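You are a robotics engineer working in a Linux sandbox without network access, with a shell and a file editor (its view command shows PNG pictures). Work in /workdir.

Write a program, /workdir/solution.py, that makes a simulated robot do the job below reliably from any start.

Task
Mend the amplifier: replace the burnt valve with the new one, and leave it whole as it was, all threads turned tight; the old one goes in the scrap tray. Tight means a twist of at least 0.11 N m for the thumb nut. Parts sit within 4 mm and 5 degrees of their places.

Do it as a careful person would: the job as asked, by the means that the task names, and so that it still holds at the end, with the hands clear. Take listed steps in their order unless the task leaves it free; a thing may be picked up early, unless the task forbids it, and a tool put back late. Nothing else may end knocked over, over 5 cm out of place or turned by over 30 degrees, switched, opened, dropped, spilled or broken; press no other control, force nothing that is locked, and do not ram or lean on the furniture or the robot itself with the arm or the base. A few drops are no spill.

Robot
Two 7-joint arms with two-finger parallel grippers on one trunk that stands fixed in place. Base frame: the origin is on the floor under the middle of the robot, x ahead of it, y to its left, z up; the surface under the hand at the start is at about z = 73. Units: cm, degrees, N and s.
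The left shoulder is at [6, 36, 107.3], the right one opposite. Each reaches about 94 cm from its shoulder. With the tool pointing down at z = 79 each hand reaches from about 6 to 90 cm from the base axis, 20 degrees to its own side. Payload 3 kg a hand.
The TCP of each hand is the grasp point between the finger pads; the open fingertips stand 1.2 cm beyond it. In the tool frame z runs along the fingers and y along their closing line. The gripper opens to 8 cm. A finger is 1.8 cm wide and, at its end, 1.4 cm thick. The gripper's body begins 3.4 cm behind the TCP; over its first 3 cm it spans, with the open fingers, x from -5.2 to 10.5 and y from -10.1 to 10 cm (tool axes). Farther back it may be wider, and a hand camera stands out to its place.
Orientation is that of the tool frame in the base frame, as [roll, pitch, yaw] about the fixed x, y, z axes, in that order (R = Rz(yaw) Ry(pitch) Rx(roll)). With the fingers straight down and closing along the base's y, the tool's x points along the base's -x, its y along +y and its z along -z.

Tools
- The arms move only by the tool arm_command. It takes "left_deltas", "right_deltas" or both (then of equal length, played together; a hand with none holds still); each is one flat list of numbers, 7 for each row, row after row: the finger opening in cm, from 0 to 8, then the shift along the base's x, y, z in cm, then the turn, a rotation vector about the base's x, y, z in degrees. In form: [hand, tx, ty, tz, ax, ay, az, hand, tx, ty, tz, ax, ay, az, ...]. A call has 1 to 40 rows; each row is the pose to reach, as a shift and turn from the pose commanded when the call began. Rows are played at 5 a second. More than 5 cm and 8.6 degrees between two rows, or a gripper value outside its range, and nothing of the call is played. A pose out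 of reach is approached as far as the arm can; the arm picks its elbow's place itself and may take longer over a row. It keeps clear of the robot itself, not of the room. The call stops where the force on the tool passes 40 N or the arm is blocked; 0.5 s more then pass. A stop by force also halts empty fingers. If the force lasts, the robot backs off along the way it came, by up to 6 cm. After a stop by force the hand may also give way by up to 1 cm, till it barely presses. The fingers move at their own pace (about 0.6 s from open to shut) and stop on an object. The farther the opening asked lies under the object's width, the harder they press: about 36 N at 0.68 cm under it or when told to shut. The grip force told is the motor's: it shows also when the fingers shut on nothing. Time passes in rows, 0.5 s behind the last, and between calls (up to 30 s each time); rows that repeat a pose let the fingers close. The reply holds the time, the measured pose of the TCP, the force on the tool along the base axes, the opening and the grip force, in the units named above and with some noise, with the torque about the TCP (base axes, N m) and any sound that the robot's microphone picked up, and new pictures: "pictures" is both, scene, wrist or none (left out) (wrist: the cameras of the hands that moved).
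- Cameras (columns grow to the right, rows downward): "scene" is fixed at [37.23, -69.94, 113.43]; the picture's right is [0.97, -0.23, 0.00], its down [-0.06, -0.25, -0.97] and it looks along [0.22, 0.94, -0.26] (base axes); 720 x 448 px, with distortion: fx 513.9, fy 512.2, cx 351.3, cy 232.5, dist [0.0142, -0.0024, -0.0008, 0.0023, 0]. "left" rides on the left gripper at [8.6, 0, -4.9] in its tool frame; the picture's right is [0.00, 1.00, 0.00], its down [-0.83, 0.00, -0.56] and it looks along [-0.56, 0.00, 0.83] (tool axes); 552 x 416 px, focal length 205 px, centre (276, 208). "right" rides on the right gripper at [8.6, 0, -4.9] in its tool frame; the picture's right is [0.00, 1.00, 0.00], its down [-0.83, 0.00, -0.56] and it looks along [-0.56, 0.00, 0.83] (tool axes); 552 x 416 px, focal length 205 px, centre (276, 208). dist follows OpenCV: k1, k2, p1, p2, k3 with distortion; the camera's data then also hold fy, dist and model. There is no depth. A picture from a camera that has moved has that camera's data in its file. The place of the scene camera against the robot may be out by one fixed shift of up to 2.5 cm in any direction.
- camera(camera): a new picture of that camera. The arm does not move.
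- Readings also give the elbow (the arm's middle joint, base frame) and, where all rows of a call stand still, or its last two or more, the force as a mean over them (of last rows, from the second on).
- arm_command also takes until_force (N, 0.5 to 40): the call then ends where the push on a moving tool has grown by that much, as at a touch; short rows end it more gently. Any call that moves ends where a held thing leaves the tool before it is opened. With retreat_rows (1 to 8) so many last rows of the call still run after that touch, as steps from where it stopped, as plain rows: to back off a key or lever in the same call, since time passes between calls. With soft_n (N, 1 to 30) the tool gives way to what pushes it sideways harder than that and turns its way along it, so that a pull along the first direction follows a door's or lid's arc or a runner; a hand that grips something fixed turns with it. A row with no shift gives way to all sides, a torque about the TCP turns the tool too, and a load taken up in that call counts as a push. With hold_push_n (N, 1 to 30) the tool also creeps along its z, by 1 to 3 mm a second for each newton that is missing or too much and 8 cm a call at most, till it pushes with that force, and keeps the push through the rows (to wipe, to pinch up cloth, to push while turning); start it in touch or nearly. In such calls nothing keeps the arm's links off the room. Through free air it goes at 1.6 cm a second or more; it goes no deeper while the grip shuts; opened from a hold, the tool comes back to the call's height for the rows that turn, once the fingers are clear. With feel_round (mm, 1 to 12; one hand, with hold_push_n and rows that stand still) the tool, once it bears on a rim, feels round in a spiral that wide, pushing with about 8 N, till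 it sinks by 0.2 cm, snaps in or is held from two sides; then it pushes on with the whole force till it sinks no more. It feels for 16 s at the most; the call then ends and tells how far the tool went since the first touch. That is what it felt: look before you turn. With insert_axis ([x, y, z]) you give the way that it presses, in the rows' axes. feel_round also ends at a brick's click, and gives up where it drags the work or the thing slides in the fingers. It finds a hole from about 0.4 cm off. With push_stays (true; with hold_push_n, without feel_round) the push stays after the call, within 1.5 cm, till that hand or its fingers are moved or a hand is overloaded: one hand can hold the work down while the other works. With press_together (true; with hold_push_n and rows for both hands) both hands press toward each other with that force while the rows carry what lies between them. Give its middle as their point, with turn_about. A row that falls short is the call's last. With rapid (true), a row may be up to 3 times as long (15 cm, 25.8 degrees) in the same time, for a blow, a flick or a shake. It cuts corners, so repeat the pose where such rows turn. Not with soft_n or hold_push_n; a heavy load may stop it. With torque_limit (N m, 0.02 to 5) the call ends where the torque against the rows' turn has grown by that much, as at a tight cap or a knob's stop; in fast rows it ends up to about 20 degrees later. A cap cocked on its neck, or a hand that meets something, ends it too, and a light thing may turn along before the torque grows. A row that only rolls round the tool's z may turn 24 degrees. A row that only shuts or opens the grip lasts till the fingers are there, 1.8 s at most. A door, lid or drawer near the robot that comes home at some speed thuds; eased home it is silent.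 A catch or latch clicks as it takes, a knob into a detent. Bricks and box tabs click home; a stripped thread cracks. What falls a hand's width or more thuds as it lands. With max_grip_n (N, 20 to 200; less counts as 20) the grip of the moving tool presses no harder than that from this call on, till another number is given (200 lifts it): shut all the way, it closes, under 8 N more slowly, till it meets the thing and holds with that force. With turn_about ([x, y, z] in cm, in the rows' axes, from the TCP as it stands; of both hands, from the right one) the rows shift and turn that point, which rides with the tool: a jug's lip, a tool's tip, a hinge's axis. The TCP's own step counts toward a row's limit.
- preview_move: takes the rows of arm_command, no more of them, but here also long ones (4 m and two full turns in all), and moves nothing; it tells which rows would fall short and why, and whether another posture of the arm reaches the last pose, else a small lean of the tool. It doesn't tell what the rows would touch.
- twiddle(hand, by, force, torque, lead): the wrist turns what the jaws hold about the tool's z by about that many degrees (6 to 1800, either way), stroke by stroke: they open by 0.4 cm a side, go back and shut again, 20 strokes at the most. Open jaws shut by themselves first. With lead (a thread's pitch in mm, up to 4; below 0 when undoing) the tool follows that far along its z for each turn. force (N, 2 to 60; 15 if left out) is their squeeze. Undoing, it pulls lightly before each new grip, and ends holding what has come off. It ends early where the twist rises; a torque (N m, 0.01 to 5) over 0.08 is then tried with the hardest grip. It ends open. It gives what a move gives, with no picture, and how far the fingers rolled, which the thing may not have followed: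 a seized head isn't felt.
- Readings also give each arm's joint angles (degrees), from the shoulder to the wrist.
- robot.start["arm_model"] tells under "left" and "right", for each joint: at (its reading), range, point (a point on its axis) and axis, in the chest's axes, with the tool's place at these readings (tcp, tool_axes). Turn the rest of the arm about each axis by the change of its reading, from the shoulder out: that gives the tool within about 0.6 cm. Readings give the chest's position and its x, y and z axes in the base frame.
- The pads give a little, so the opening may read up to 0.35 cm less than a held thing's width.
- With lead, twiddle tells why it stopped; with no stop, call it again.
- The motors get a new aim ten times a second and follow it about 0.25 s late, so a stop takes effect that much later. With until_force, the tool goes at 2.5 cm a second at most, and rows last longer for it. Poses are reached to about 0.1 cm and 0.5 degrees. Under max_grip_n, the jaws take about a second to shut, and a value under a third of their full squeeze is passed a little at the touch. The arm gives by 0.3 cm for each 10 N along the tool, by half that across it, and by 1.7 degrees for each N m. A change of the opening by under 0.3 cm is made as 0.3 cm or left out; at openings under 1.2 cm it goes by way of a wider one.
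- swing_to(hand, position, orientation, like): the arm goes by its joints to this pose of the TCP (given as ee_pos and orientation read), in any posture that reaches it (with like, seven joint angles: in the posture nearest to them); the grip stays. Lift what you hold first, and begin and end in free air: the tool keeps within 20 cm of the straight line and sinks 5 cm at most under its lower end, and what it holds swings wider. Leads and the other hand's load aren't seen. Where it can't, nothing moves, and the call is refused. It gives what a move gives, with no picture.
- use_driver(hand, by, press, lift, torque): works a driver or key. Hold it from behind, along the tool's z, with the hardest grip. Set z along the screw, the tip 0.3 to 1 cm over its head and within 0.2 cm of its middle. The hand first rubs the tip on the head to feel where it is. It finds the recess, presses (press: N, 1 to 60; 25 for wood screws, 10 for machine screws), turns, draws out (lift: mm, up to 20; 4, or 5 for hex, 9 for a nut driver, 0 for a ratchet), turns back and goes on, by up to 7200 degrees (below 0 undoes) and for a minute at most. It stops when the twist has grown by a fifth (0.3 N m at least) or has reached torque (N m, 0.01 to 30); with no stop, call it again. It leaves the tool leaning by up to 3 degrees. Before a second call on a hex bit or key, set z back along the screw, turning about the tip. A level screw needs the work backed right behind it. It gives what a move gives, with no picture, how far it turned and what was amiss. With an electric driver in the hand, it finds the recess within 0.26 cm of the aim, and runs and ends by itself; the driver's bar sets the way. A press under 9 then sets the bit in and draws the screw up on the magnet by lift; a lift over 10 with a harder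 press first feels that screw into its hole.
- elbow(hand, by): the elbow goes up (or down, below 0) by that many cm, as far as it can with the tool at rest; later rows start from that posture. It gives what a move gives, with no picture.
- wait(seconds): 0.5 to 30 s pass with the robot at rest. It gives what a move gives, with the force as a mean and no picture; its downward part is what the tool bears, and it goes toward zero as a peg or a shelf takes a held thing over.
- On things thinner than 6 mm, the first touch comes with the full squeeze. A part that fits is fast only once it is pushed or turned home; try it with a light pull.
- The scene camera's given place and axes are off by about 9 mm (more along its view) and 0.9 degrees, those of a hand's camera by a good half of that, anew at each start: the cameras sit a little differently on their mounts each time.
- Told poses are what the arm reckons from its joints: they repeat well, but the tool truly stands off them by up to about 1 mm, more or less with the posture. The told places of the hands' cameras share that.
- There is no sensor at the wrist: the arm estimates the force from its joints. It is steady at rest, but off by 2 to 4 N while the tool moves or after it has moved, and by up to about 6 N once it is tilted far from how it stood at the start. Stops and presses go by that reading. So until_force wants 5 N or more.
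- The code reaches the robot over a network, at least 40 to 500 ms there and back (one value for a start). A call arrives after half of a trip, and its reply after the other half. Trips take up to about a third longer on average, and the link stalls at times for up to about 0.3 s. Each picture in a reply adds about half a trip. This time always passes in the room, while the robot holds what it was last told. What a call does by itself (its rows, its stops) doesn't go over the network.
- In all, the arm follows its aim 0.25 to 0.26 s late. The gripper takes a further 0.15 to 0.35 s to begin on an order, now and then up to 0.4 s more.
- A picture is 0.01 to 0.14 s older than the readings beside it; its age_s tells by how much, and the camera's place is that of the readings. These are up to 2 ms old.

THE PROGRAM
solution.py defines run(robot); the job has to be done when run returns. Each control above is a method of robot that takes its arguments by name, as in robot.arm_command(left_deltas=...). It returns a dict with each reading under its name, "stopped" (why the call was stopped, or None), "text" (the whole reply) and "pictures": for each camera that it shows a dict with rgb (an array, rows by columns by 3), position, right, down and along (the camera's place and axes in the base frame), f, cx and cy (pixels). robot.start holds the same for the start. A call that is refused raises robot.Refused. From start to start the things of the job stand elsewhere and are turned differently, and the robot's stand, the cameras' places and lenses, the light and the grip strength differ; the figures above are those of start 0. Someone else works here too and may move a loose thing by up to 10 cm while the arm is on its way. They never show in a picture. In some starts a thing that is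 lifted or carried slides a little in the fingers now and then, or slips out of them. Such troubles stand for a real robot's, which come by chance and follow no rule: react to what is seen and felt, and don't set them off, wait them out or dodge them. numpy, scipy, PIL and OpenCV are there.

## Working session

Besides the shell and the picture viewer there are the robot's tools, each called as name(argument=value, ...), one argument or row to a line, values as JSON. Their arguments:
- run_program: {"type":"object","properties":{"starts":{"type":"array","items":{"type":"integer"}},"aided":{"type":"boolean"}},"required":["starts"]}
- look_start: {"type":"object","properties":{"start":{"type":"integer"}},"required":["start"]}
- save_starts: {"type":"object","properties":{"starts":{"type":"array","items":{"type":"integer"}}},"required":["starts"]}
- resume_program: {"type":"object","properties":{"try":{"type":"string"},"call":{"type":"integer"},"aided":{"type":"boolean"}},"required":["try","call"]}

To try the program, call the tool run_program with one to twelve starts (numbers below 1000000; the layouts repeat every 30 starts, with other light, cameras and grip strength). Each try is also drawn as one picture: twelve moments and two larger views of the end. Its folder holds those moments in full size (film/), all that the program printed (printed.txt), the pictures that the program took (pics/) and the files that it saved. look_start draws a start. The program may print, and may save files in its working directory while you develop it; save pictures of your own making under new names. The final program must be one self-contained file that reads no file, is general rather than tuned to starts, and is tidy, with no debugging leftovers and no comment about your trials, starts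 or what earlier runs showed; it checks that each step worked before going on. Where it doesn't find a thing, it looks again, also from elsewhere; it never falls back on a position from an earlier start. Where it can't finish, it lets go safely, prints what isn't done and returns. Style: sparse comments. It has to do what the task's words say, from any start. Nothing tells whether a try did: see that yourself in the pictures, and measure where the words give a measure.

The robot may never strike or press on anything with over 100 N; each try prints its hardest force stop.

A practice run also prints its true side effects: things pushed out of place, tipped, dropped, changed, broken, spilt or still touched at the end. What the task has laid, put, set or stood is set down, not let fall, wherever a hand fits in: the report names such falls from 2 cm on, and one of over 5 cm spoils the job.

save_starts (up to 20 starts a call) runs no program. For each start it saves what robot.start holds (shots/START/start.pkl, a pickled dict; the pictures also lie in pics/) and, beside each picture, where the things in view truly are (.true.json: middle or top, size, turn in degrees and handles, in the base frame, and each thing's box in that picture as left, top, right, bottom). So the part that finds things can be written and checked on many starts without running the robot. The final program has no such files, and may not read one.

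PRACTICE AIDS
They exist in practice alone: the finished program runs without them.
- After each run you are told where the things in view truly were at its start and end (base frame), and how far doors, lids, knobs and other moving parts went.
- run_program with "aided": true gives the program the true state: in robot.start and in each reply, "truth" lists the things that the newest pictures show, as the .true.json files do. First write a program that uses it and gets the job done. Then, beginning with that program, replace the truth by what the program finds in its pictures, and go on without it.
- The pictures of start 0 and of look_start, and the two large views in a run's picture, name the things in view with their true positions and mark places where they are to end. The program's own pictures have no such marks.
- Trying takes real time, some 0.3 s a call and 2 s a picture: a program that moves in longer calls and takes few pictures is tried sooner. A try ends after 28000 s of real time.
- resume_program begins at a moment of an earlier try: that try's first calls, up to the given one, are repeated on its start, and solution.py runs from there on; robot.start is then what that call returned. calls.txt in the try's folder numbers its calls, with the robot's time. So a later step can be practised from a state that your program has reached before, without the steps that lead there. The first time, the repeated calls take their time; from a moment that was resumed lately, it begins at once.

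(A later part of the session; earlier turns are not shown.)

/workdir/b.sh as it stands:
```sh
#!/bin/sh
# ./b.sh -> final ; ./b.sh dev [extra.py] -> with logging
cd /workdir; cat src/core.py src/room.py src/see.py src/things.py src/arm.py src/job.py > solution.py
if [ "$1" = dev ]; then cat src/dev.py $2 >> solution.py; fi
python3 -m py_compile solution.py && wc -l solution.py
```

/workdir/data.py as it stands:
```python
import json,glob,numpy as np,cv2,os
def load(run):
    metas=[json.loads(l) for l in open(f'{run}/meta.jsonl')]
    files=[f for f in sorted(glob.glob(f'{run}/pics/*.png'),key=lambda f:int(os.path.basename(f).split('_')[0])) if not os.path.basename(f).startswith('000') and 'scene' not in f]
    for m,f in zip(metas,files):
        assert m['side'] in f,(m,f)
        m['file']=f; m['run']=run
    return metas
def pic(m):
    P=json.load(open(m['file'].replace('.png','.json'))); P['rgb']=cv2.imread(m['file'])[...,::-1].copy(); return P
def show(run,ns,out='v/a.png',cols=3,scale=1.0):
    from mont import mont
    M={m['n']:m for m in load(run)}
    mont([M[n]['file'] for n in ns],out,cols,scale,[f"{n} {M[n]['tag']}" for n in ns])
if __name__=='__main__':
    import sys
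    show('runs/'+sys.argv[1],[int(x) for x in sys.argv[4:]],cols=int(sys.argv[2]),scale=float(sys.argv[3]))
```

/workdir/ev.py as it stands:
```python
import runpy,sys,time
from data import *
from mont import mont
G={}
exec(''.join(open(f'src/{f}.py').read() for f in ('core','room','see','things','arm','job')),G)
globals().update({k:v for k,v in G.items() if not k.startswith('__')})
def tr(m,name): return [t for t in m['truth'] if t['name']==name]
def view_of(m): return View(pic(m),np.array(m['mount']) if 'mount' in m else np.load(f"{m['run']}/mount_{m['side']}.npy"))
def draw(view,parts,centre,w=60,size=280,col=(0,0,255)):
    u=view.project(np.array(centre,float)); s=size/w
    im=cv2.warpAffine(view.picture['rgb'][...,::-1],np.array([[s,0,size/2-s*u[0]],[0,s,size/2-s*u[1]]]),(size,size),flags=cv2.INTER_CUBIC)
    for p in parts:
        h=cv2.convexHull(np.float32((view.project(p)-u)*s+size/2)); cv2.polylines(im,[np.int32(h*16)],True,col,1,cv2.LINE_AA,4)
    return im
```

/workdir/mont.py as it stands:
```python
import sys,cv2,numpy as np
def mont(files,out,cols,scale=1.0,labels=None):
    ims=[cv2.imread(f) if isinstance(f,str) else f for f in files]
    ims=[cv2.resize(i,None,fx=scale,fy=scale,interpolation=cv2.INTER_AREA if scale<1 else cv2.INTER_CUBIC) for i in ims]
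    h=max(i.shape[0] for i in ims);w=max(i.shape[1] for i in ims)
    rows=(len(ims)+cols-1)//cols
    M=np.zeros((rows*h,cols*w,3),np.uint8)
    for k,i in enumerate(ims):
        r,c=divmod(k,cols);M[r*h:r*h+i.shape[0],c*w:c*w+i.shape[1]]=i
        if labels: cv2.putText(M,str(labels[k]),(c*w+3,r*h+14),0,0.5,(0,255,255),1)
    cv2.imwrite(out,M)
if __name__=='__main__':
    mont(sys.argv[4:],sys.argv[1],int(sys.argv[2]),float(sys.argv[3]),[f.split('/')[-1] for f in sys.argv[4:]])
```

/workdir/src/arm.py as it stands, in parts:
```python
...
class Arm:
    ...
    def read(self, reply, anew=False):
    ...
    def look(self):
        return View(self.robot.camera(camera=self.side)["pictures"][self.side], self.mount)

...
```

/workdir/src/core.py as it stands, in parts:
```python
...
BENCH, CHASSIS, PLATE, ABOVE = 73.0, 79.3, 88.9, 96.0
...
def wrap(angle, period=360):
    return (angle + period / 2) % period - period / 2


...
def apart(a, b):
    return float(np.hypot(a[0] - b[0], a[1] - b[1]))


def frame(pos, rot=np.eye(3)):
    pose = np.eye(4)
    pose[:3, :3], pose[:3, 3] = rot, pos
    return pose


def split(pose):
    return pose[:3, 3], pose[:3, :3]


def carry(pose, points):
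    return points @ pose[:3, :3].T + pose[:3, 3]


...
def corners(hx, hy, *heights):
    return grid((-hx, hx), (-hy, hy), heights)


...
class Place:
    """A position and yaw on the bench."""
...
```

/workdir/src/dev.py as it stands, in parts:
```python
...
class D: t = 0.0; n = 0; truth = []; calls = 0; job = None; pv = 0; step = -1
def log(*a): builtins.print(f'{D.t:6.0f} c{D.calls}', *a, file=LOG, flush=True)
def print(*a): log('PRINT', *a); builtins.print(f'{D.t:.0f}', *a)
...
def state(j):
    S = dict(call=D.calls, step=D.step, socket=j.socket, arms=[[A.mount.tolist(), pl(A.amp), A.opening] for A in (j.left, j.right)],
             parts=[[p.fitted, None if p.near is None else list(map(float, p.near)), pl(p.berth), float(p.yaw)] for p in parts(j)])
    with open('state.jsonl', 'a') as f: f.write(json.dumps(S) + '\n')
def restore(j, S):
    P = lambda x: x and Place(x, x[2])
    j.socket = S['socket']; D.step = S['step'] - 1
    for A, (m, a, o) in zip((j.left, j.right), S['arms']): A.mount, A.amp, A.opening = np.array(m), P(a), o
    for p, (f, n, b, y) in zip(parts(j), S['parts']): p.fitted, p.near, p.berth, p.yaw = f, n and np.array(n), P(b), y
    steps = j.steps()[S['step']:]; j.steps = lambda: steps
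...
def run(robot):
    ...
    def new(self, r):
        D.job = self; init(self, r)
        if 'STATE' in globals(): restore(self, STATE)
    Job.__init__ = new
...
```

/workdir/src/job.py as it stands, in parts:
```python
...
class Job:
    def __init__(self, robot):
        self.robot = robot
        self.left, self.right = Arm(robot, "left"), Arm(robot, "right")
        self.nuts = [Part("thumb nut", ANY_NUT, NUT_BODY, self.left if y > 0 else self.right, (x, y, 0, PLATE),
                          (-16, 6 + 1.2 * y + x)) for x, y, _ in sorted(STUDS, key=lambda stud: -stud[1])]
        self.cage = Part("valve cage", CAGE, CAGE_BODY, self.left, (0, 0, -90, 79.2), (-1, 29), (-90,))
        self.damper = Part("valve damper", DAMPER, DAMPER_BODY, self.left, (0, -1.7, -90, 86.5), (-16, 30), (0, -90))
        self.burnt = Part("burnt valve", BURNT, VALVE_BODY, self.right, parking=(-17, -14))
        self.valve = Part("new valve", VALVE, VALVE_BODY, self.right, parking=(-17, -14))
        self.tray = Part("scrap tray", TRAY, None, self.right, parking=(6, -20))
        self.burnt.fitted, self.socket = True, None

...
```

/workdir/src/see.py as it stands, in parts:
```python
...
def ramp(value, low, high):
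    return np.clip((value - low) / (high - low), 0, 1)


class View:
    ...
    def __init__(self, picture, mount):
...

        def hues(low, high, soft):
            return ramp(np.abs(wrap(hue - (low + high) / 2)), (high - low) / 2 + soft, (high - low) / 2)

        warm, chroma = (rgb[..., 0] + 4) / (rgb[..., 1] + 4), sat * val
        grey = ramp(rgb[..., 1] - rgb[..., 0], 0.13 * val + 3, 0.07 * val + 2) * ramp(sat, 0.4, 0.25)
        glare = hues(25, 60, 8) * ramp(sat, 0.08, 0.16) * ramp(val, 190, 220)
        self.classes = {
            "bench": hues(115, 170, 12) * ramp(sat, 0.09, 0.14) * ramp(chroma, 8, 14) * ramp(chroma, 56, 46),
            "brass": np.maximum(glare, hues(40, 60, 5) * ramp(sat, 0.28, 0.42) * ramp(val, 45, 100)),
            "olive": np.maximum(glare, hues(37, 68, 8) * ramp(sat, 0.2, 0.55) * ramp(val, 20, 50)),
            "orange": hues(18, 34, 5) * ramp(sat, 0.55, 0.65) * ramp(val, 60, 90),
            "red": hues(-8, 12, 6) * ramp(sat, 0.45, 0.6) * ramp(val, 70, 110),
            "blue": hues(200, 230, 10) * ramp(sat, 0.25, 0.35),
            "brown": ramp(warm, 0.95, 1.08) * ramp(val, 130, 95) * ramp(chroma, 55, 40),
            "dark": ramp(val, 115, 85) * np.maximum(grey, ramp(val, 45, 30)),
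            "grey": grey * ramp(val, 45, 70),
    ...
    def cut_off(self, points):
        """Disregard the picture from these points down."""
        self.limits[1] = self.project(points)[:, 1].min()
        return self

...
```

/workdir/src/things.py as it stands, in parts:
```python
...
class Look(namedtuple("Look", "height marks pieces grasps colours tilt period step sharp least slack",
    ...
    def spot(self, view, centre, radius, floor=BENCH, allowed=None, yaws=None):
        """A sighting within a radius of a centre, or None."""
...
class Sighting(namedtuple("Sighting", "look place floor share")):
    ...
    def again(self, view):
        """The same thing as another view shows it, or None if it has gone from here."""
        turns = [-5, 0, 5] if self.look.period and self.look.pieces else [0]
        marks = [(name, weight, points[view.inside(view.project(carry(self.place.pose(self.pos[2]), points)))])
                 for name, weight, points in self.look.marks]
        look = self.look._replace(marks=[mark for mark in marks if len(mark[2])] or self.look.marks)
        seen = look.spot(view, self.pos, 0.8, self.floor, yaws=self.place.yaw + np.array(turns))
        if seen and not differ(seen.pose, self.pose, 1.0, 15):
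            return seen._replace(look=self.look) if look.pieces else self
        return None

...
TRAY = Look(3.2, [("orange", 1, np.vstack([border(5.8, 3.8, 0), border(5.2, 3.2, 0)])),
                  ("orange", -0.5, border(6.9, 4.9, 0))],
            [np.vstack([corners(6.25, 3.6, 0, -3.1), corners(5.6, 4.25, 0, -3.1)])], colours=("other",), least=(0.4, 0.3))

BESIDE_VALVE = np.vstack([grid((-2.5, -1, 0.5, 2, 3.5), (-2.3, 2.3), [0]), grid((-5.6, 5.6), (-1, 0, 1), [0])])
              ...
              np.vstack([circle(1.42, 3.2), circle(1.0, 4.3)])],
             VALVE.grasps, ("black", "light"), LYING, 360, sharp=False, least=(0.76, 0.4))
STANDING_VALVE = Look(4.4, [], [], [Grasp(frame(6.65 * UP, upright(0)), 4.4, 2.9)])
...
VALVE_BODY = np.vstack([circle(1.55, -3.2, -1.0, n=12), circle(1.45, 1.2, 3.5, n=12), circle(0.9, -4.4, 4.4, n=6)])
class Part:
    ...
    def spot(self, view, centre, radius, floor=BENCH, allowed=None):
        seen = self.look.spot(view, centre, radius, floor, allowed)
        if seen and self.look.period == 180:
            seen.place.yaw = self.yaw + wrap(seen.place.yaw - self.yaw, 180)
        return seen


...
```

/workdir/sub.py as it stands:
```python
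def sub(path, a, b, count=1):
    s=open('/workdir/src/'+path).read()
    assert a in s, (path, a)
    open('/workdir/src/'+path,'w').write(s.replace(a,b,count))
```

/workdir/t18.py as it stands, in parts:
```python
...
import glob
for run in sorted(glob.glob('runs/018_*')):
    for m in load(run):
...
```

View /workdir/v/a.png

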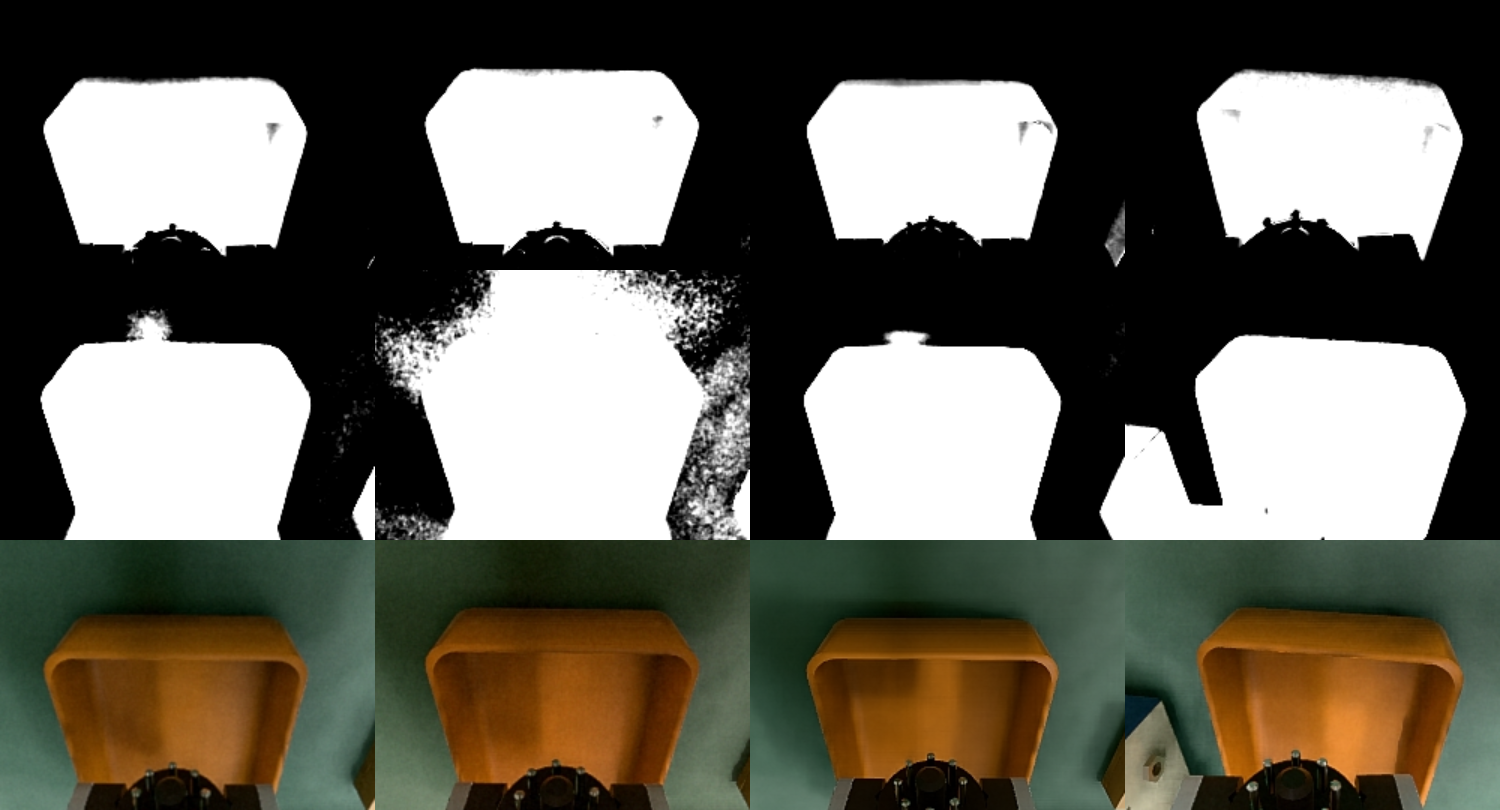

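```bash
cd /workdir && cat > t19.py <<'E'
from ev import *
import glob
T2=TRAY._replace(colours=("orange",))
for run in sorted(glob.glob('runs/018_*')+glob.glob('runs/015_*')):
    res=[]
    for m in load(run):
        t=tr(m,'scrap tray')
        if not t: continue
        c=np.array(t[0]['centre'])
        if apart(c,m['pos'])>14: continue
        v=view_of(m)
        if m['tag'].startswith('scrap') and m.get('load'):
            v.cut_off(carry(frame(m['pos'],m['rot'])@np.array(m['lpose']),VALVE_BODY))
            o=[Sighting(L,Place(c,t[0]['yaw']),BENCH,1).again(v) for L in (TRAY,T2)]
        elif m['pos'][2]>95: o=[L.spot(v,c,5) for L in (TRAY,T2)]
        else: continue
        res.append((m['n'],[s and ((s.place.xy-c[:2]).round(1).tolist(),round(wrap(s.place.yaw-t[0]['yaw'],180)),round(s.share,2)) for s in o]))
    print(run,*res[:7],sep='\n  ')
M={m['n']:m for m in load('runs/018_start1')}; v=view_of(M[49])
for y,x in ((140,275),(100,275),(150,240),(60,275),(220,380),(200,160)):
    p=v.rgb[y-3:y+4,x-3:x+4].mean((0,1)); h=cv2.cvtColor(p[None,None],cv2.COLOR_RGB2HSV)[0,0]; print(y,x,p.round(),h.round(2),v.picture['rgb'][y-3:y+4,x-3:x+4].mean((0,1)).round())
E
python3 t19.py
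```

```text
runs/015_start0
  (48, [([0.1, -0.1], 0, 0.84), ([0.1, -0.1], 0, 0.85)])
runs/015_start10
  (48, [([0.2, -0.0], 0, 0.86), ([0.2, -0.0], 0, 0.84)])
runs/015_start19
  (1, [([0.0, -0.1], 0, 0.47), ([0.0, -0.1], 0, 0.56)])
  (2, [([0.0, 0.0], 0, 0.43), ([-0.0, -0.4], 0, 0.58)])
  (3, [([-0.0, -0.2], 0, 0.82), ([0.3, -0.2], 0, 0.59)])
  (4, [([3.6, -0.1], 1, 0.43), ([-0.1, -0.1], 0, 0.9)])
  (5, [([-0.0, 0.0], 0, 0.85), ([0.2, -0.0], 0, 0.65)])
  (6, [None, ([0.2, 0.2], 0, 0.44)])
  (7, [([-0.0, -0.2], 0, 0.76), ([0.2, -0.2], 0, 0.66)])
runs/015_start25
  (48, [([0.2, -0.0], 0, 0.82), ([0.2, -0.0], 0, 0.84)])
  (51, [([0.2, -0.1], 0, 0.88), ([0.2, -0.1], 0, 0.88)])
  (52, [([0.1, 0.0], 0, 0.87), ([0.1, 0.0], 0, 0.89)])
  (56, [([0.2, -0.1], 0, 0.79), ([0.2, -0.1], 0, 0.79)])
  (57, [([0.1, -0.0], 0, 0.95), ([0.1, -0.0], 0, 0.95)])
  (61, [([0.3, -0.1], 0, 0.85), ([0.3, -0.1], 0, 0.86)])
  (62, [([0.1, -0.1], 0, 0.96), ([0.1, -0.1], 0, 0.96)])
runs/018_start0
  (48, [([0.0, -0.1], 0, 0.86), ([0.0, -0.1], 0, 0.86)])
  (49, [([0.2, -0.0], -2, 0.54), ([0.0, 0.1], 0, 0.76)])
  (50, [([-0.1, -0.1], 0, 1.0), ([-0.0, -0.1], 0, 1.0)])
  (51, [([-0.0, -0.1], 0, 1.0), ([-0.0, -0.1], 0, 1.0)])
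  (52, [([-0.0, -0.1], 0, 0.85), ([-0.0, -0.1], 0, 0.84)])
runs/018_start1
  (48, [([-0.0, -0.1], 0, 0.75), ([-0.0, -0.1], 0, 0.71)])
  (49, [([-0.1, -0.7], 0, 0.32), ([-0.1, 0.1], 0, 0.75)])
runs/018_start10
  (48, [([0.0, -0.0], 0, 0.93), ([0.0, -0.0], 0, 0.87)])
  (49, [([0.1, 0.1], -1, 0.65), ([0.0, 0.1], 0, 0.74)])
  (50, [([0.1, -0.1], 0, 0.93), ([0.0, -0.1], 0, 0.91)])
  (51, [([0.1, -0.1], 0, 0.9), ([0.1, -0.1], 0, 0.89)])
runs/018_start19
  (8, [([-0.5, -0.5], 0, 0.65), ([-0.5, -0.8], 1, 0.88)])
  (9, [([-1.2, 0.1], 0, 0.61), ([-1.0, 0.1], 0, 0.83)])
  (10, [([-0.8, -0.7], 0, 0.84), ([3.2, -1.0], 0, 0.35)])
  (11, [([0.2, -1.0], 0, 0.8), ([0.3, -1.0], 0, 0.81)])
  (12, [([0.5, -0.1], 0, 0.56), ([0.5, 0.1], 0, 0.45)])
  (17, [([0.0, -0.1], 0, 0.88), ([0.0, -0.1], 0, 0.87)])
  (19, [([-0.0, -0.2], 0, 0.81), ([0.3, -0.2], 0, 0.64)])
140 275 [35. 50. 17.] [86.89  0.65 49.58] [21. 30.  9.]
100 275 [49. 68. 40.] [100.45   0.42  67.71] [29. 41. 20.]
150 240 [34. 46. 12.] [80.58  0.75 46.  ] [21. 28.  6.]
60 275 [65. 87. 63.] [115.85   0.27  86.93] [39. 53. 32.]
220 380 [146. 166. 159.] [1.5883e+02 1.2000e-01 1.6596e+02] [ 87. 101.  80.]
200 160 [68. 95. 68.] [120.18   0.28  94.74] [41. 58. 34.]
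```

```bash
cd /workdir && cat t13.py && python3 t13.py > v/t13_before.txt; cat > e.py <<'E'
from sub import sub
sub('see.py', '''            "bench": hues(115, 170, 12) * ramp(sat, 0.09, 0.14) * ramp(chroma, 8, 14) * ramp(chroma, 56, 46),''',
'''            "bench": (hues(115 - 33 * ramp(val, 100, 70), 170, 12) * ramp(sat, 0.09, 0.14)
                      * ramp(chroma, 8, 14) * ramp(chroma, 56, 46)),''')
sub('things.py', '''            [np.vstack([corners(6.25, 3.6, 0, -3.1), corners(5.6, 4.25, 0, -3.1)])], colours=("other",), least=(0.4, 0.3))''',
'''            [np.vstack([corners(6.25, 3.6, 0, -3.1), corners(5.6, 4.25, 0, -3.1)])],
            colours=("orange",), least=(0.4, 0.45))''')
sub('things.py', '''sharp=False, least=(0.76, 0.4))''','''sharp=False, least=(0.76, 0.56))''')
sub('things.py', '''        look = self.look._replace(marks=[mark for mark in marks if len(mark[2])] or self.look.marks)
''','''        look = self.look._replace(marks=[mark for mark in marks if len(mark[2])] or self.look.marks,
                                  least=np.multiply(self.look.least, (1, 0.75)))
''')
E
python3 e.py; python3 t13.py > v/t13_after.txt; diff v/t13_before.txt v/t13_after.txt | cut -c1-200 | head -70
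```

```text
from ev import *
for r in ('015_start0','015_start25'):
  M=load('runs/'+r); C=np.array(tr(M[0],'valve cage')[0]['centre'])
  for m in M:
    v=None
    for K,name,tags in ((NUT,'thumb nut',('nut_on','nut_done','nut_parked')),(CAGE,'valve cage',('cage_on','cage_parked','cage_done')),(DAMPER,'valve damper',('damper_on','damper_parked','damper_done')),(TRAY,'scrap tray',('tray','tray_done','tray_over','find')),(VALVE,'valve',('find','hover')),(BURNT,'burnt valve',('tray_done','find'))):
        if m['tag'] not in tags or not tr(m,name) or (K is NUT and 14<m['n']<79): continue
        T=[t for t in tr(m,name) if K is not VALVE or t['tilt']>10]
        t=min(T,key=lambda t:apart(t['centre'],m['pos'])); c=np.array(t['centre']); v=view_of(m)
        floor=BENCH+0.4*(K is BURNT) if c[2]<80 else {'thumb nut':88.9,'valve cage':79.2,'valve damper':86.5}[name]
        t0=time.time(); s=K.spot(v,c+[.5,-.4,0],2.5,floor)
        print(r[9:],m['n'],m['tag'],name,s and ((s.pos-c)[:2].round(2),round(s.place.yaw,1),t['yaw'],round(likeness(v,K.marks,s.pos[None],s.place.yaw)[0],2),round(s.share,2)),round(time.time()-t0,1))
10c10
< 0 48 tray scrap tray (array([ 0.12, -0.07]), 89.7, -90.0, np.float32(1.0), 0.83) 0.0
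---
> 0 48 tray scrap tray (array([ 0.12, -0.07]), 89.7, -90.0, np.float32(1.0), 0.84) 0.0
12c12
< 0 50 tray_done scrap tray (array([-0.05,  0.01]), 90.1, -90.0, np.float32(0.85), 0.91) 0.0
---
> 0 50 tray_done scrap tray (array([-0.05,  0.01]), 90.2, -90.0, np.float32(0.85), 0.9) 0.0
14,15c14,15
< 0 51 find scrap tray (array([ 0.49, -0.15]), 90.7, -90.0, np.float32(0.64), 0.61) 0.0
< 0 51 find valve (array([-0.02, -0.05]), 124.8, 46.0, np.float32(0.89), 0.61) 0.0
---
> 0 51 find scrap tray (array([-0.21, -0.12]), 90.5, -90.0, np.float32(0.92), 0.5) 0.0
> 0 51 find valve (array([-0.03, -0.06]), 124.7, 46.0, np.float32(0.89), 0.6) 0.0
17c17
< 0 52 find scrap tray (array([-0.12, -0.01]), 89.8, -90.0, np.float32(0.65), 0.51) 0.0
---
> 0 52 find scrap tray (array([-0.13, -0.31]), 89.7, -90.0, np.float32(0.61), 0.55) 0.0
20,22c20,22
< 0 53 hover valve (array([-0.24,  0.01]), 123.8, 46.0, np.float32(0.99), 0.59) 0.0
< 0 56 find scrap tray (array([-0.27, -0.28]), 90.6, -90.0, np.float32(0.87), 0.69) 0.0
< 0 56 find valve (array([ 0.15, -0.05]), 48.2, -30.0, np.float32(0.93), 0.65) 0.0
---
> 0 53 hover valve (array([-0.24,  0.01]), 123.8, 46.0, np.float32(0.99), 0.6) 0.0
> 0 56 find scrap tray (array([-0.27, -0.29]), 90.6, -90.0, np.float32(0.87), 0.74) 0.0
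> 0 56 find valve (array([ 0.15, -0.04]), 48.2, -30.0, np.float32(0.94), 0.68) 0.0
24,25c24,25
< 0 57 find scrap tray (array([-0.04,  0.08]), 89.3, -90.0, np.float32(0.84), 0.62) 0.0
< 0 57 find valve (array([0.03, 0.16]), 45.5, -30.0, np.float32(0.94), 0.53) 0.0
---
> 0 57 find scrap tray (array([-0.09,  0.06]), 90.1, -90.0, np.float32(0.86), 0.56) 0.0
> 0 57 find valve (array([0.02, 0.14]), 45.6, -30.0, np.float32(0.95), 0.53) 0.0
27c27
< 0 58 hover valve (array([0.11, 0.08]), 48.3, -30.0, np.float32(0.96), 0.51) 0.0
---
> 0 58 hover valve (array([0.09, 0.08]), 48.3, -30.0, np.float32(0.96), 0.54) 0.0
43,45c43,45
< 25 48 tray scrap tray (array([ 0.15, -0.03]), 90.1, -90.0, np.float32(0.99), 0.81) 0.0
< 25 49 tray_over scrap tray (array([ 0.08, -0.03]), 90.2, -90.0, np.float32(0.68), 0.58) 0.0
< 25 50 tray_done scrap tray (array([0.08, 0.03]), 90.1, -90.0, np.float32(0.82), 0.93) 0.0
---
> 25 48 tray scrap tray (array([ 0.16, -0.03]), 90.1, -90.0, np.float32(0.99), 0.84) 0.0
> 25 49 tray_over scrap tray (array([0.08, 0.07]), 90.2, -90.0, np.float32(0.67), 0.71) 0.0
> 25 50 tray_done scrap tray (array([0.08, 0.03]), 90.2, -90.0, np.float32(0.82), 0.94) 0.0
47,48c47,48
< 25 51 find scrap tray (array([ 0.25, -0.11]), 90.1, -90.0, np.float32(0.97), 0.87) 0.0
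< 25 51 find valve (array([ 0.17, -0.06]), 128.7, -153.0, np.float32(0.93), 0.52) 0.0
---
> 25 51 find scrap tray (array([ 0.25, -0.09]), 90.2, -90.0, np.float32(0.97), 0.89) 0.0
> 25 51 find valve (array([ 0.18, -0.07]), 128.7, -153.0, np.float32(0.93), 0.51) 0.0
50,51c50,51
< 25 52 find scrap tray (array([0.06, 0.  ]), 89.9, -90.0, np.float32(0.88), 0.87) 0.0
< 25 52 find valve (array([-0.05,  0.24]), 128.3, -153.0, np.float32(0.9), 0.59) 0.0
---
> 25 52 find scrap tray (array([0.06, 0.  ]), 89.9, -90.0, np.float32(0.88), 0.89) 0.0
> 25 52 find valve (array([-0.05,  0.24]), 128.2, -153.0, np.float32(0.9), 0.59) 0.0
54,55c54,55
< 25 56 find scrap tray (array([ 0.23, -0.11]), 89.8, -90.0, np.float32(0.95), 0.79) 0.0
< 25 56 find valve (array([ 0.15, -0.04]), 103.0, -179.0, np.float32(0.95), 0.6) 0.0
---
> 25 56 find scrap tray (array([ 0.23, -0.11]), 89.8, -90.0, np.float32(0.96), 0.79) 0.0
> 25 56 find valve (array([ 0.15, -0.04]), 103.1, -179.0, np.float32(0.95), 0.6) 0.0
60,62c60,62
< 25 58 hover valve (array([0.05, 0.11]), 102.4, -179.0, np.float32(0.8), 0.47) 0.0
< 25 61 find scrap tray (array([ 0.27, -0.07]), 89.9, -90.0, np.float32(0.96), 0.85) 0.0
< 25 61 find valve (array([0.15, 0.03]), 102.4, -179.0, np.float32(0.95), 0.6) 0.0
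---
> 25 58 hover valve (array([0.06, 0.11]), 102.4, -179.0, np.float32(0.8), 0.47) 0.0
> 25 61 find scrap tray (array([ 0.28, -0.07]), 90.0, -90.0, np.float32(0.96), 0.87) 0.0
> 25 61 find valve (array([0.15, 0.03]), 102.4, -179.0, np.float32(0.95), 0.62) 0.0
```

```bash
cd /workdir && cat > rs.py <<'E'
# python3 rs.py RUN:CALL [RUN:CALL ...] [extra.py] -> builds dev solution resuming from the logged state(s); picked by sim time
import sys,json,os,re
out={}; extra=''
for a in sys.argv[1:]:
    if a.endswith('.py'): extra=open(a).read(); continue
    run,call=a.split(':')
    S=[s for s in map(json.loads,open(f'runs/{run}/state.jsonl')) if s['call']==int(call)][-1]
    t=S.get('t') or float([l for l in open(f'runs/{run}/log.txt') if f' c{call} STEP' in l][0].split()[0])
    out[t]=S
open('v/state.py','w').write('\nSTATES = '+repr(out)+'\n'+extra)
os.system('./b.sh dev v/state.py')
E
cat > e.py <<'E'
from sub import sub
sub('dev.py','''        if 'STATE' in globals(): restore(self, STATE)''','''        if 'STATES' in globals():
            S = STATES[min(STATES, key=lambda t: abs(t - r.start['time_s']))]; D.calls = S['call']; D.t = r.start['time_s']; restore(self, S)''')
sub('dev.py','''S = dict(call=D.calls, step''','''S = dict(call=D.calls, t=D.t, step''')
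E
python3 e.py; python3 rs.py 018_start0:208; sed -n 205,212p runs/018_start0/calls.txt | cut -c1-150
```

```text
1428 solution.py
205 477.6 s arm_command
206 481.0 s arm_command
207 482.3 s arm_command
208 483.9 s arm_command
209 485.9 s arm_command
210 488.4 s arm_command
211 488.5 s camera
212 491.7 s arm_command
```

resume_program(
  try="018_start0",
  call=208,
  aided=true,
)

```text
start 0: the program ran to its end; ended at 749 s after 147 calls; force stops 0; side effects: none; picture: runs/019_start0/film.png
truly, at the start (base frame, cm): valve cage middle [58.6, 9.0, 85.5], turned -90.0 degrees; valve middle [58.6, 10.2, 83.3], turned -90.0 degrees; valve middle [45.6, -5.2, 74.5], turned 46.0 degrees; thumb nut middle [55.8, 17.8, 89.5], turned -90.0 degrees; thumb nut middle [61.4, 17.8, 89.5], turned -90.0 degrees; thumb nut middle [55.8, 0.2, 89.5], turned -90.0 degrees; thumb nut middle [61.4, 0.2, 89.5], turned -90.0 degrees; burnt valve middle [58.6, 4.4, 83.3], turned -90.0 degrees; scrap top [68.3, -14.0, 73.4], turned -90.0 degrees; scrap tray middle [68.3, -14.0, 74.6], turned -90.0 degrees; valve holder middle [55.3, -12.5, 73.9], turned -90.0 degrees; tailpiece middle [71.3, -28.0, 73.7], turned -93.0 degrees; covered pickup middle [56.8, -27.3, 74.2], turned -94.0 degrees; valve amp middle [61.1, 9.0, 81.4], turned -90.0 degrees; guitar bridge middle [70.8, -34.5, 73.6], turned -86.0 degrees; open-coil pickup middle [56.8, -34.5, 74.2], turned -87.0 degrees
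truly, at the end (base frame, cm): valve damper middle [42.5, 38.9, 73.7], turned 0.0 degrees; valve cage middle [57.7, 38.0, 79.3], turned -90.0 degrees; valve middle [58.6, 10.2, 83.3], turned -90.0 degrees; valve middle [47.8, -3.1, 74.5], turned -3.0 degrees; thumb nut middle [42.5, 22.7, 73.6], turned 169.0 degrees; thumb nut middle [42.6, 28.2, 73.6], turned 146.0 degrees; thumb nut middle [41.0, 1.5, 73.6], turned 151.0 degrees; thumb nut middle [42.5, 7.1, 73.6], turned 98.0 degrees; burnt valve middle [68.6, -14.0, 74.9], turned 0.0 degrees; scrap top [68.3, -14.0, 73.4], turned -90.0 degrees; saddle box middle [52.1, 55.0, 73.8], turned -94.0 degrees; open-coil pickup middle [56.8, -34.5, 74.2], turned -87.0 degrees; jack box middle [59.7, 54.8, 73.9], turned -87.0 degrees; pick tin middle [52.3, 64.5, 73.8], turned -85.0 degrees; covered pickup middle [56.8, -27.3, 74.2], turned -94.0 degrees; guitar body middle [65.7, -63.0, 77.0], turned -90.0 degrees
truly, parts that move: brown parts box right side turns from 90 (shut) to 0 (open) degrees: 0 at the start, 0 to 0 on the way, 0 at the end; brown parts box right front ear turns from 90 (shut) to 0 (open) degrees: -0 at the start, -0 to -0 on the way, -0 at the end
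575 Setback: the fingers did not get hold of the new valve
607 Setback: the fingers did not get hold of the new valve
640 Setback: the fingers did not get hold of the new valve
672 Setback: the fingers did not get hold of the new valve
705 Setback: the fingers did not get hold of the new valve
737 Setback: the fingers did not get hold of the new valve
749 Not done: plug the new valve in; put the damper back; put the cage back; turn a thumb nut tight; turn a thumb nut tight; turn a thumb nut tight; turn a thumb nut tight
```

```bash
cd /workdir; head -n 40 runs/019_start0/log.txt | cut -c1-200; grep -n "def valve_grasp\|def pick_valve\|def take_valve" -A28 src/aided.py | head -80
```

```text
   484 c208 STEP 8 burnt valve
   488 c211   #1 check_amp [-0.04, -0.04] -0.1 alike 0.76
   498 c216   grip left burnt valve 2.9 [58.52, 4.27, 85.51] ([0.0, 0.0, 6.6], 0.0)
   501 c217    ['heard: pop']
   516 c223   grip right burnt valve 3.06 [44.95, 0.05, 97.64] handy
   530 c230   #2 find right TRAY [68.32, -14.07, 76.2] yaw -89.8 share 0.97 | err [0.02, -0.07] z 74.6 yaw -90.0 tilt 0
   537 c233   #3 again TRAY [68.29, -13.91, 76.2] yaw -89.8 share 0.79 | err [-0.01, 0.09] z 74.6 yaw -90.0 tilt 0
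   550 c239   #4 find right TRAY [68.23, -14.11, 76.2] yaw -89.6 share 1.00 | err [-0.07, -0.11] z 74.6 yaw -90.0 tilt 0
   550 c239 STEP 9 new valve
   556 c242   #5 check_amp [-0.06, 0.0] -0.3 alike 0.76
   562 c245   #6 find right VALVE [45.51, -5.28, 74.55] yaw 124.6 share 0.61 | err [-0.09, -0.08] z 74.5 yaw 46.0 tilt 92
   562 c246    preview every row is in reach ['every row is in reach', 'pictures', 'stopped', 'text', 'truth']
   568 c249   #7 again VALVE [45.47, -5.1, 74.55] yaw 126.0 share 0.55 | err [-0.13, 0.1] z 74.5 yaw 46.0 tilt 92
   569 c251   #8 again VALVE [45.37, -4.46, 74.55] yaw 127.1 share 0.38 | err [-0.23, 0.74] z 74.5 yaw 46.0 tilt 92
   575 c254 PRINT Setback: the fingers did not get hold of the new valve
   588 c261   #9 check_amp [-0.04, 0.0] -0.2 alike 0.77
   595 c264   #10 find right VALVE [45.97, -4.46, 74.55] yaw 107.4 share 0.65 | err [-0.03, -0.06] z 74.5 yaw 28.0 tilt 92
   595 c265    preview every row is in reach 
   600 c268   #11 again VALVE [45.97, -4.42, 74.55] yaw 108.4 share 0.51 | err [-0.03, -0.02] z 74.5 yaw 28.0 tilt 92
   601 c270   #12 again VALVE [46.04, -4.31, 74.55] yaw 107.4 share 0.46 | err [0.04, 0.09] z 74.5 yaw 28.0 tilt 92
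   607 c273 PRINT Setback: the fingers did not get hold of the new valve
   621 c280   #13 check_amp [-0.02, 0.01] -0.3 alike 0.77
   627 c283   #14 find right VALVE [46.34, -4.02, 74.55] yaw 99.4 share 0.64 | err [-0.06, -0.02] z 74.5 yaw 21.0 tilt 92
   632 c287   #15 again VALVE [46.41, -4.04, 74.55] yaw 100.5 share 0.50 | err [0.01, -0.04] z 74.5 yaw 21.0 tilt 92
   633 c289   #16 again VALVE [46.4, -3.96, 74.55] yaw 99.3 share 0.43 | err [0.0, 0.04] z 74.5 yaw 21.0 tilt 92
   640 c293 PRINT Setback: the fingers did not get hold of the new valve
   654 c300   #17 check_amp [-0.04, -0.04] -0.2 alike 0.77
   661 c303   #18 find right VALVE [46.72, -3.63, 74.55] yaw 92.4 share 0.66 | err [0.02, 0.07] z 74.5 yaw 14.0 tilt 92
   665 c307   #19 again VALVE [46.76, -3.56, 74.55] yaw 93.0 share 0.59 | err [0.06, 0.14] z 74.5 yaw 14.0 tilt 92
   667 c309   #20 again VALVE [46.82, -3.08, 74.55] yaw 92.0 share 0.43 | err [0.12, 0.62] z 74.5 yaw 14.0 tilt 92
   672 c312 PRINT Setback: the fingers did not get hold of the new valve
   686 c319   #21 check_amp [-0.02, 0.05] -0.4 alike 0.76
   693 c322   #22 find right VALVE [47.23, -3.36, 74.55] yaw 83.7 share 0.66 | err [0.03, -0.06] z 74.5 yaw 5.0 tilt 92
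   698 c326   #23 again VALVE [47.24, -3.31, 74.55] yaw 85.3 share 0.57 | err [0.04, -0.01] z 74.5 yaw 5.0 tilt 92
   699 c328   #24 again VALVE [47.27, -3.26, 74.55] yaw 83.6 share 0.51 | err [0.07, 0.04] z 74.5 yaw 5.0 tilt 92
   705 c331 PRINT Setback: the fingers did not get hold of the new valve
   719 c338   #25 check_amp [-0.02, -0.01] -0.2 alike 0.76
   726 c341   #26 find right VALVE [47.78, -3.13, 74.55] yaw 76.2 share 0.68 | err [0.08, -0.03] z 74.5 yaw -2.0 tilt 92
   730 c345   #27 again VALVE [47.76, -3.15, 74.55] yaw 77.7 share 0.57 | err [0.06, -0.05] z 74.5 yaw -2.0 tilt 92
   732 c347   #28 again VALVE [47.77, -3.02, 74.55] yaw 76.3 share 0.51 | err [0.07, 0.08] z 74.5 yaw -2.0 tilt 92
```

```bash
cd /workdir && grep -n -i "valve" src/aided.py | head -30; sed -n 120,165p src/aided.py | cut -c1-200; python3 -c "
from data import *
from scipy.spatial.transform import Rotation as R
for m in load('runs/019_start0'):
    if m['tag'].startswith('pick'): print(m['n'],np.round(m['pos'],1),R.from_matrix(m['rot']).as_euler('xyz',degrees=True).round(1),m['gap'])
"; python3 data.py 019_start0 3 1.0 7 8 12 16 24 28
```

```text
6:NAMES = ('thumb nut', 'valve cage', 'valve', 'burnt valve', 'scrap tray', 'valve holder', 'valve amp')
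11:        s.amp = Place(s.T['valve cage'][0]['centre'])
23:                if np.linalg.norm(d) < 9 or name != 'thumb nut' and name != 'valve': log(s.n, tag, name, t.get('centre'), 'tool', (A.rot.T @ d).round(1), 'yaw', t['yaw'], 'tilt', t['tilt'], 'gap', A.gap, 'q', A.joints.round().astype(int))
32:        if 'valve holder' in s.T:
33:            h = s.T['valve holder'][0]; B.append(Block(Place(h['centre'], h['yaw']), (-3, 3), (-3, 3), 74.8))
42:        B = s.blocks(); v = [t for t in s.T['valve'] if t['tilt'] > 10] or [s.lying]
94:        A = s.L; c = s.amp.at(); A.travel(level(c, 98), upright(-90), 4.0); s.look(A, 'cage_on', 'valve cage')
96:        A.go(level(c, 104), step=1.0); s.look(A, 'cage_held', 'valve cage')
97:        s.cage = p = s.amp.at(-1, 28); A.go(level(p, 104), step=2.5); s.look(A, 'cage_spot', 'valve cage')
98:        A.go(level(p, 86), step=2); log('down', A.touch(84.9)); A.release(4); A.go(level(p, 92)); s.look(A, 'cage_parked', 'valve cage')
101:        A = s.L; p = s.cage; A.travel(level(p, 92), upright(-90), 4.0); s.look(A, 'cage_bench', 'valve cage'); t = s.T['valve cage'][0]
104:        A.go(level(p, 104), step=2); s.look(A, 'cage_held', 'valve cage'); c = s.amp.at()
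105:        A.go(level(c, 104), upright(-90), step=2.5); s.look(A, 'cage_over', 'valve cage')
106:        log('way', A.touch(93.2, step=0.5)); s.look(A, 'cage_near', 'valve cage'); log('down', A.touch(91.1)); A.release(4); A.go(level(c, 98)); s.look(A, 'cage_done', 'valve cage')
123:        A, S = s.L, s.R; A.travel(s.amp.at(0, -1.7, 96), upright(0), 8.0); s.look(A, 'valves')
124:        b = s.amp.at(0, -4.6); A.go(level(b, 96), upright(-90), 4.4); s.look(A, 'burnt', 'burnt valve')
126:        A.go(level(b, 88), step=0.3); A.go(level(b, 99), step=2); s.look(A, 'burnt_held', 'burnt valve')
127:        H = np.array([45, 0, 102.]); A.go(H, upright(0)); s.look(A, 'burnt_held', 'burnt valve')
129:        S.go(v - 12 * Y, side, 5.0); s.look(S, 'side12', 'burnt valve'); S.go(v - 5 * Y, step=2); s.look(S, 'side5')
131:        A.release(4.2); A.go(H + 7 * UP, step=1.5); s.look(A, 'top7'); s.look(S, 'side_held', 'burnt valve'); A.go([45, 30, 109])
132:        S.go(v - 8 * Y); S.go(v - 12 * Y, upright(90)); s.look(S, 'lying_held', 'burnt valve')
141:        S.travel(p + 8 * UP, R); s.look(S, 'tray_over', 'burnt valve', 'scrap tray'); S.go(p + 3.5 * UP); log('down', S.touch(p[2] - 0.15, step=0.3), p); S.release(3.8); S.go(p + 10 * UP, step=1.5); s.look(S, 'tray_done', 'burnt valve')
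147:            s.lying = t = [t for t in s.T['valve'] if t['tilt'] > 10][0]
148:            if apart(c, t['centre']) > 0.5: log('MOVED valve', c, t['centre'])
157:            S.travel(p + 8 * UP, R, g); s.look(S, 'hover', 'valve')
158:            t2 = [t for t in s.T['valve'] if t['tilt'] > 10][0]
159:            if apart(c, t2['centre']) > 0.5: log('MOVED valve late', c, t2['centre']); s.lying = t2; continue
160:            S.go(p + 3.5 * UP); log('down', S.touch(p[2], step=0.4)); log('grip', S.grip(3.05), S.gap); S.go(p + 8 * UP, step=1.5); s.look(S, 'lying_held', 'valve')
164:            S.travel(level(q, 76), R); log('down', S.touch(74.4)); S.release(4.4); S.go(level(q, 83)); s.look(S, 'relaid', 'valve')
165:            s.lying = [t for t in s.T['valve'] if t['tilt'] > 10][0]
        A.travel(level(c, 95), upright(-90)); s.look(A, 'damper_over', s.dn)
        A.go(level(c, 89.5), step=1.5); log('down', A.touch(87.3)); A.release(5.5); A.go(level(c, 95)); s.look(A, 'damper_done', s.dn)
    def burnt(s):
        A, S = s.L, s.R; A.travel(s.amp.at(0, -1.7, 96), upright(0), 8.0); s.look(A, 'valves')
        b = s.amp.at(0, -4.6); A.go(level(b, 96), upright(-90), 4.4); s.look(A, 'burnt', 'burnt valve')
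        A.go(level(b, 85.55), step=1.5); log('grip', A.grip(2.9), A.gap)
        A.go(level(b, 88), step=0.3); A.go(level(b, 99), step=2); s.look(A, 'burnt_held', 'burnt valve')
        H = np.array([45, 0, 102.]); A.go(H, upright(0)); s.look(A, 'burnt_held', 'burnt valve')
        side = spin(X, 90) @ upright(90); v = H - 4.4 * UP
        S.go(v - 12 * Y, side, 5.0); s.look(S, 'side12', 'burnt valve'); S.go(v - 5 * Y, step=2); s.look(S, 'side5')
        r = S.move(v, step=0.5, until_force=8); log('in', r['stopped'], S.grip(3.1), S.gap)
        A.release(4.2); A.go(H + 7 * UP, step=1.5); s.look(A, 'top7'); s.look(S, 'side_held', 'burnt valve'); A.go([45, 30, 109])
        S.go(v - 8 * Y); S.go(v - 12 * Y, upright(90)); s.look(S, 'lying_held', 'burnt valve')
        t = s.T['scrap tray'][0]; S.go(level(t['centre'], 96) - 3 * X, upright(0)); s.look(S, 'tray', 'scrap tray'); t = s.T['scrap tray'][0]
        B = s.blocks(); best = None
        for flip, skew, roll, dx, dy, lift in product((0, 180), (0, -10, 10), (0, -10, 10), (0, -1, 1), (0, -0.5, 0.5), (0, 0.6, 1.2)):
            y = t['yaw'] + flip + skew; a = spin(UP, y) @ X
            p = Place(t['centre'], t['yaw']).at(dx, dy, 75.0 + lift) - 2.05 * a; R = spin(a, roll) @ upright(y)
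            c = min(s.clear(B, p, R, 3.8), 0.6) - 0.004 * abs(skew) - 0.008 * abs(roll) - 0.2 * lift - 0.05 * abs(dx) - 0.02 * abs(dy) - 0.005 * max(0, abs(S.wrist(p, y) + 15) - 115)
            if best is None or c > best[0]: best = c, p, R, (flip, skew, roll, dx, dy, lift)
        c, p, R, k = best; log('tray', round(c, 2), k)
        S.travel(p + 8 * UP, R); s.look(S, 'tray_over', 'burnt valve', 'scrap tray'); S.go(p + 3.5 * UP); log('down', S.touch(p[2] - 0.15, step=0.3), p); S.release(3.8); S.go(p + 10 * UP, step=1.5); s
    def new(s):
        A, S = s.L, s.R
        for attempt in range(5):
            t = s.lying; c = np.array(t['centre'])
            S.travel(level(c, 96) + 2 * X, upright(0), 8.0); s.look(S, 'find'); S.go(rot=upright(90)); s.look(S, 'find')
            s.lying = t = [t for t in s.T['valve'] if t['tilt'] > 10][0]
            if apart(c, t['centre']) > 0.5: log('MOVED valve', c, t['centre'])
            c = np.array(t['centre']); log(t); h = max((t['yaw'] - 90, t['yaw'] + 90), key=lambda h: s.brown(c - 2.05 * spin(UP, h) @ X)); a = spin(UP, h) @ X; B = s.blocks(); best = None
            for along, flip, skew, roll in product((-2.05, -1, 0, 1, 2, 3), (0, 180), range(-40, 41, 10), (0, -12, 12)):
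                g = (3.3 + 1.8 * abs(np.sin(np.radians(skew)))) / np.cos(np.radians(skew)) + 1.0
                R = spin(UP, skew) @ spin(a, roll) @ upright(h + flip); p = level(c, 74.55) + along * a - R[:, 2] * (0.7 if roll else 0)
                handy = along == -2.05 and flip == 0 and skew == 0 and roll == 0
                v = min(s.clear(B, p, R, g), 0.7) + 0.25 * handy - 0.004 * abs(skew) - 0.015 * abs(roll) - 0.02 * abs(along) - 0.02 * max(0, abs(S.wrist(p, h + flip + skew) + 35) - 140)
                if best is None or v > best[0]: best = v, p, R, g, handy, (along, flip, skew, roll)
            v, p, R, g, handy, k = best; log('grasp', round(v, 2), k, round(s.clear(B, p, R, g), 2))
            S.travel(p + 8 * UP, R, g); s.look(S, 'hover', 'valve')
            t2 = [t for t in s.T['valve'] if t['tilt'] > 10][0]
            if apart(c, t2['centre']) > 0.5: log('MOVED valve late', c, t2['centre']); s.lying = t2; continue
            S.go(p + 3.5 * UP); log('down', S.touch(p[2], step=0.4)); log('grip', S.grip(3.05), S.gap); S.go(p + 8 * UP, step=1.5); s.look(S, 'lying_held', 'valve')
            if handy: break
            q = s.spot(s.amp.at(-17, -14), 7); y = 180 * (k[1] == 180)
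            R = upright(S.easy_yaw(q, [y + 60])) if 0 else upright(60 if not k[1] else -120)
            S.travel(level(q, 76), R); log('down', S.touch(74.4)); S.release(4.4); S.go(level(q, 83)); s.look(S, 'relaid', 'valve')
            s.lying = [t for t in s.T['valve'] if t['tilt'] > 10][0]
7 [46.7 -7.  81.5] [ 1.798e+02  1.000e-01 -9.530e+01] 6.81
8 [46.7 -6.8 78. ] [179.8   0.  -94. ] 6.81
11 [46.6 -6.4 81.5] [-179.9    0.  -102.6] 5.82
12 [46.6 -6.4 78. ] [-179.6    0.  -101.7] 5.82
15 [46.6 -6.1 81.6] [ 179.9    0.3 -110.5] 5.8
16 [46.8 -6.2 78. ] [ 179.8    0.2 -109.5] 5.8
19 [46.8 -5.8 81.5] [-179.9    0.  -117.5] 5.8
20 [46.8 -5.6 78. ] [-1.799e+02  1.000e-01 -1.170e+02] 5.8
23 [47.  -5.5 81.6] [ 1.798e+02 -1.000e-01 -1.262e+02] 5.8
24 [47.1 -5.4 78.1] [ 1.799e+02 -1.000e-01 -1.249e+02] 5.8
27 [47.3 -5.2 81.5] [-179.8    0.2 -123.9] 5.2
28 [47.3 -5.2 78. ] [-1.798e+02  1.000e-01 -1.225e+02] 5.2
```

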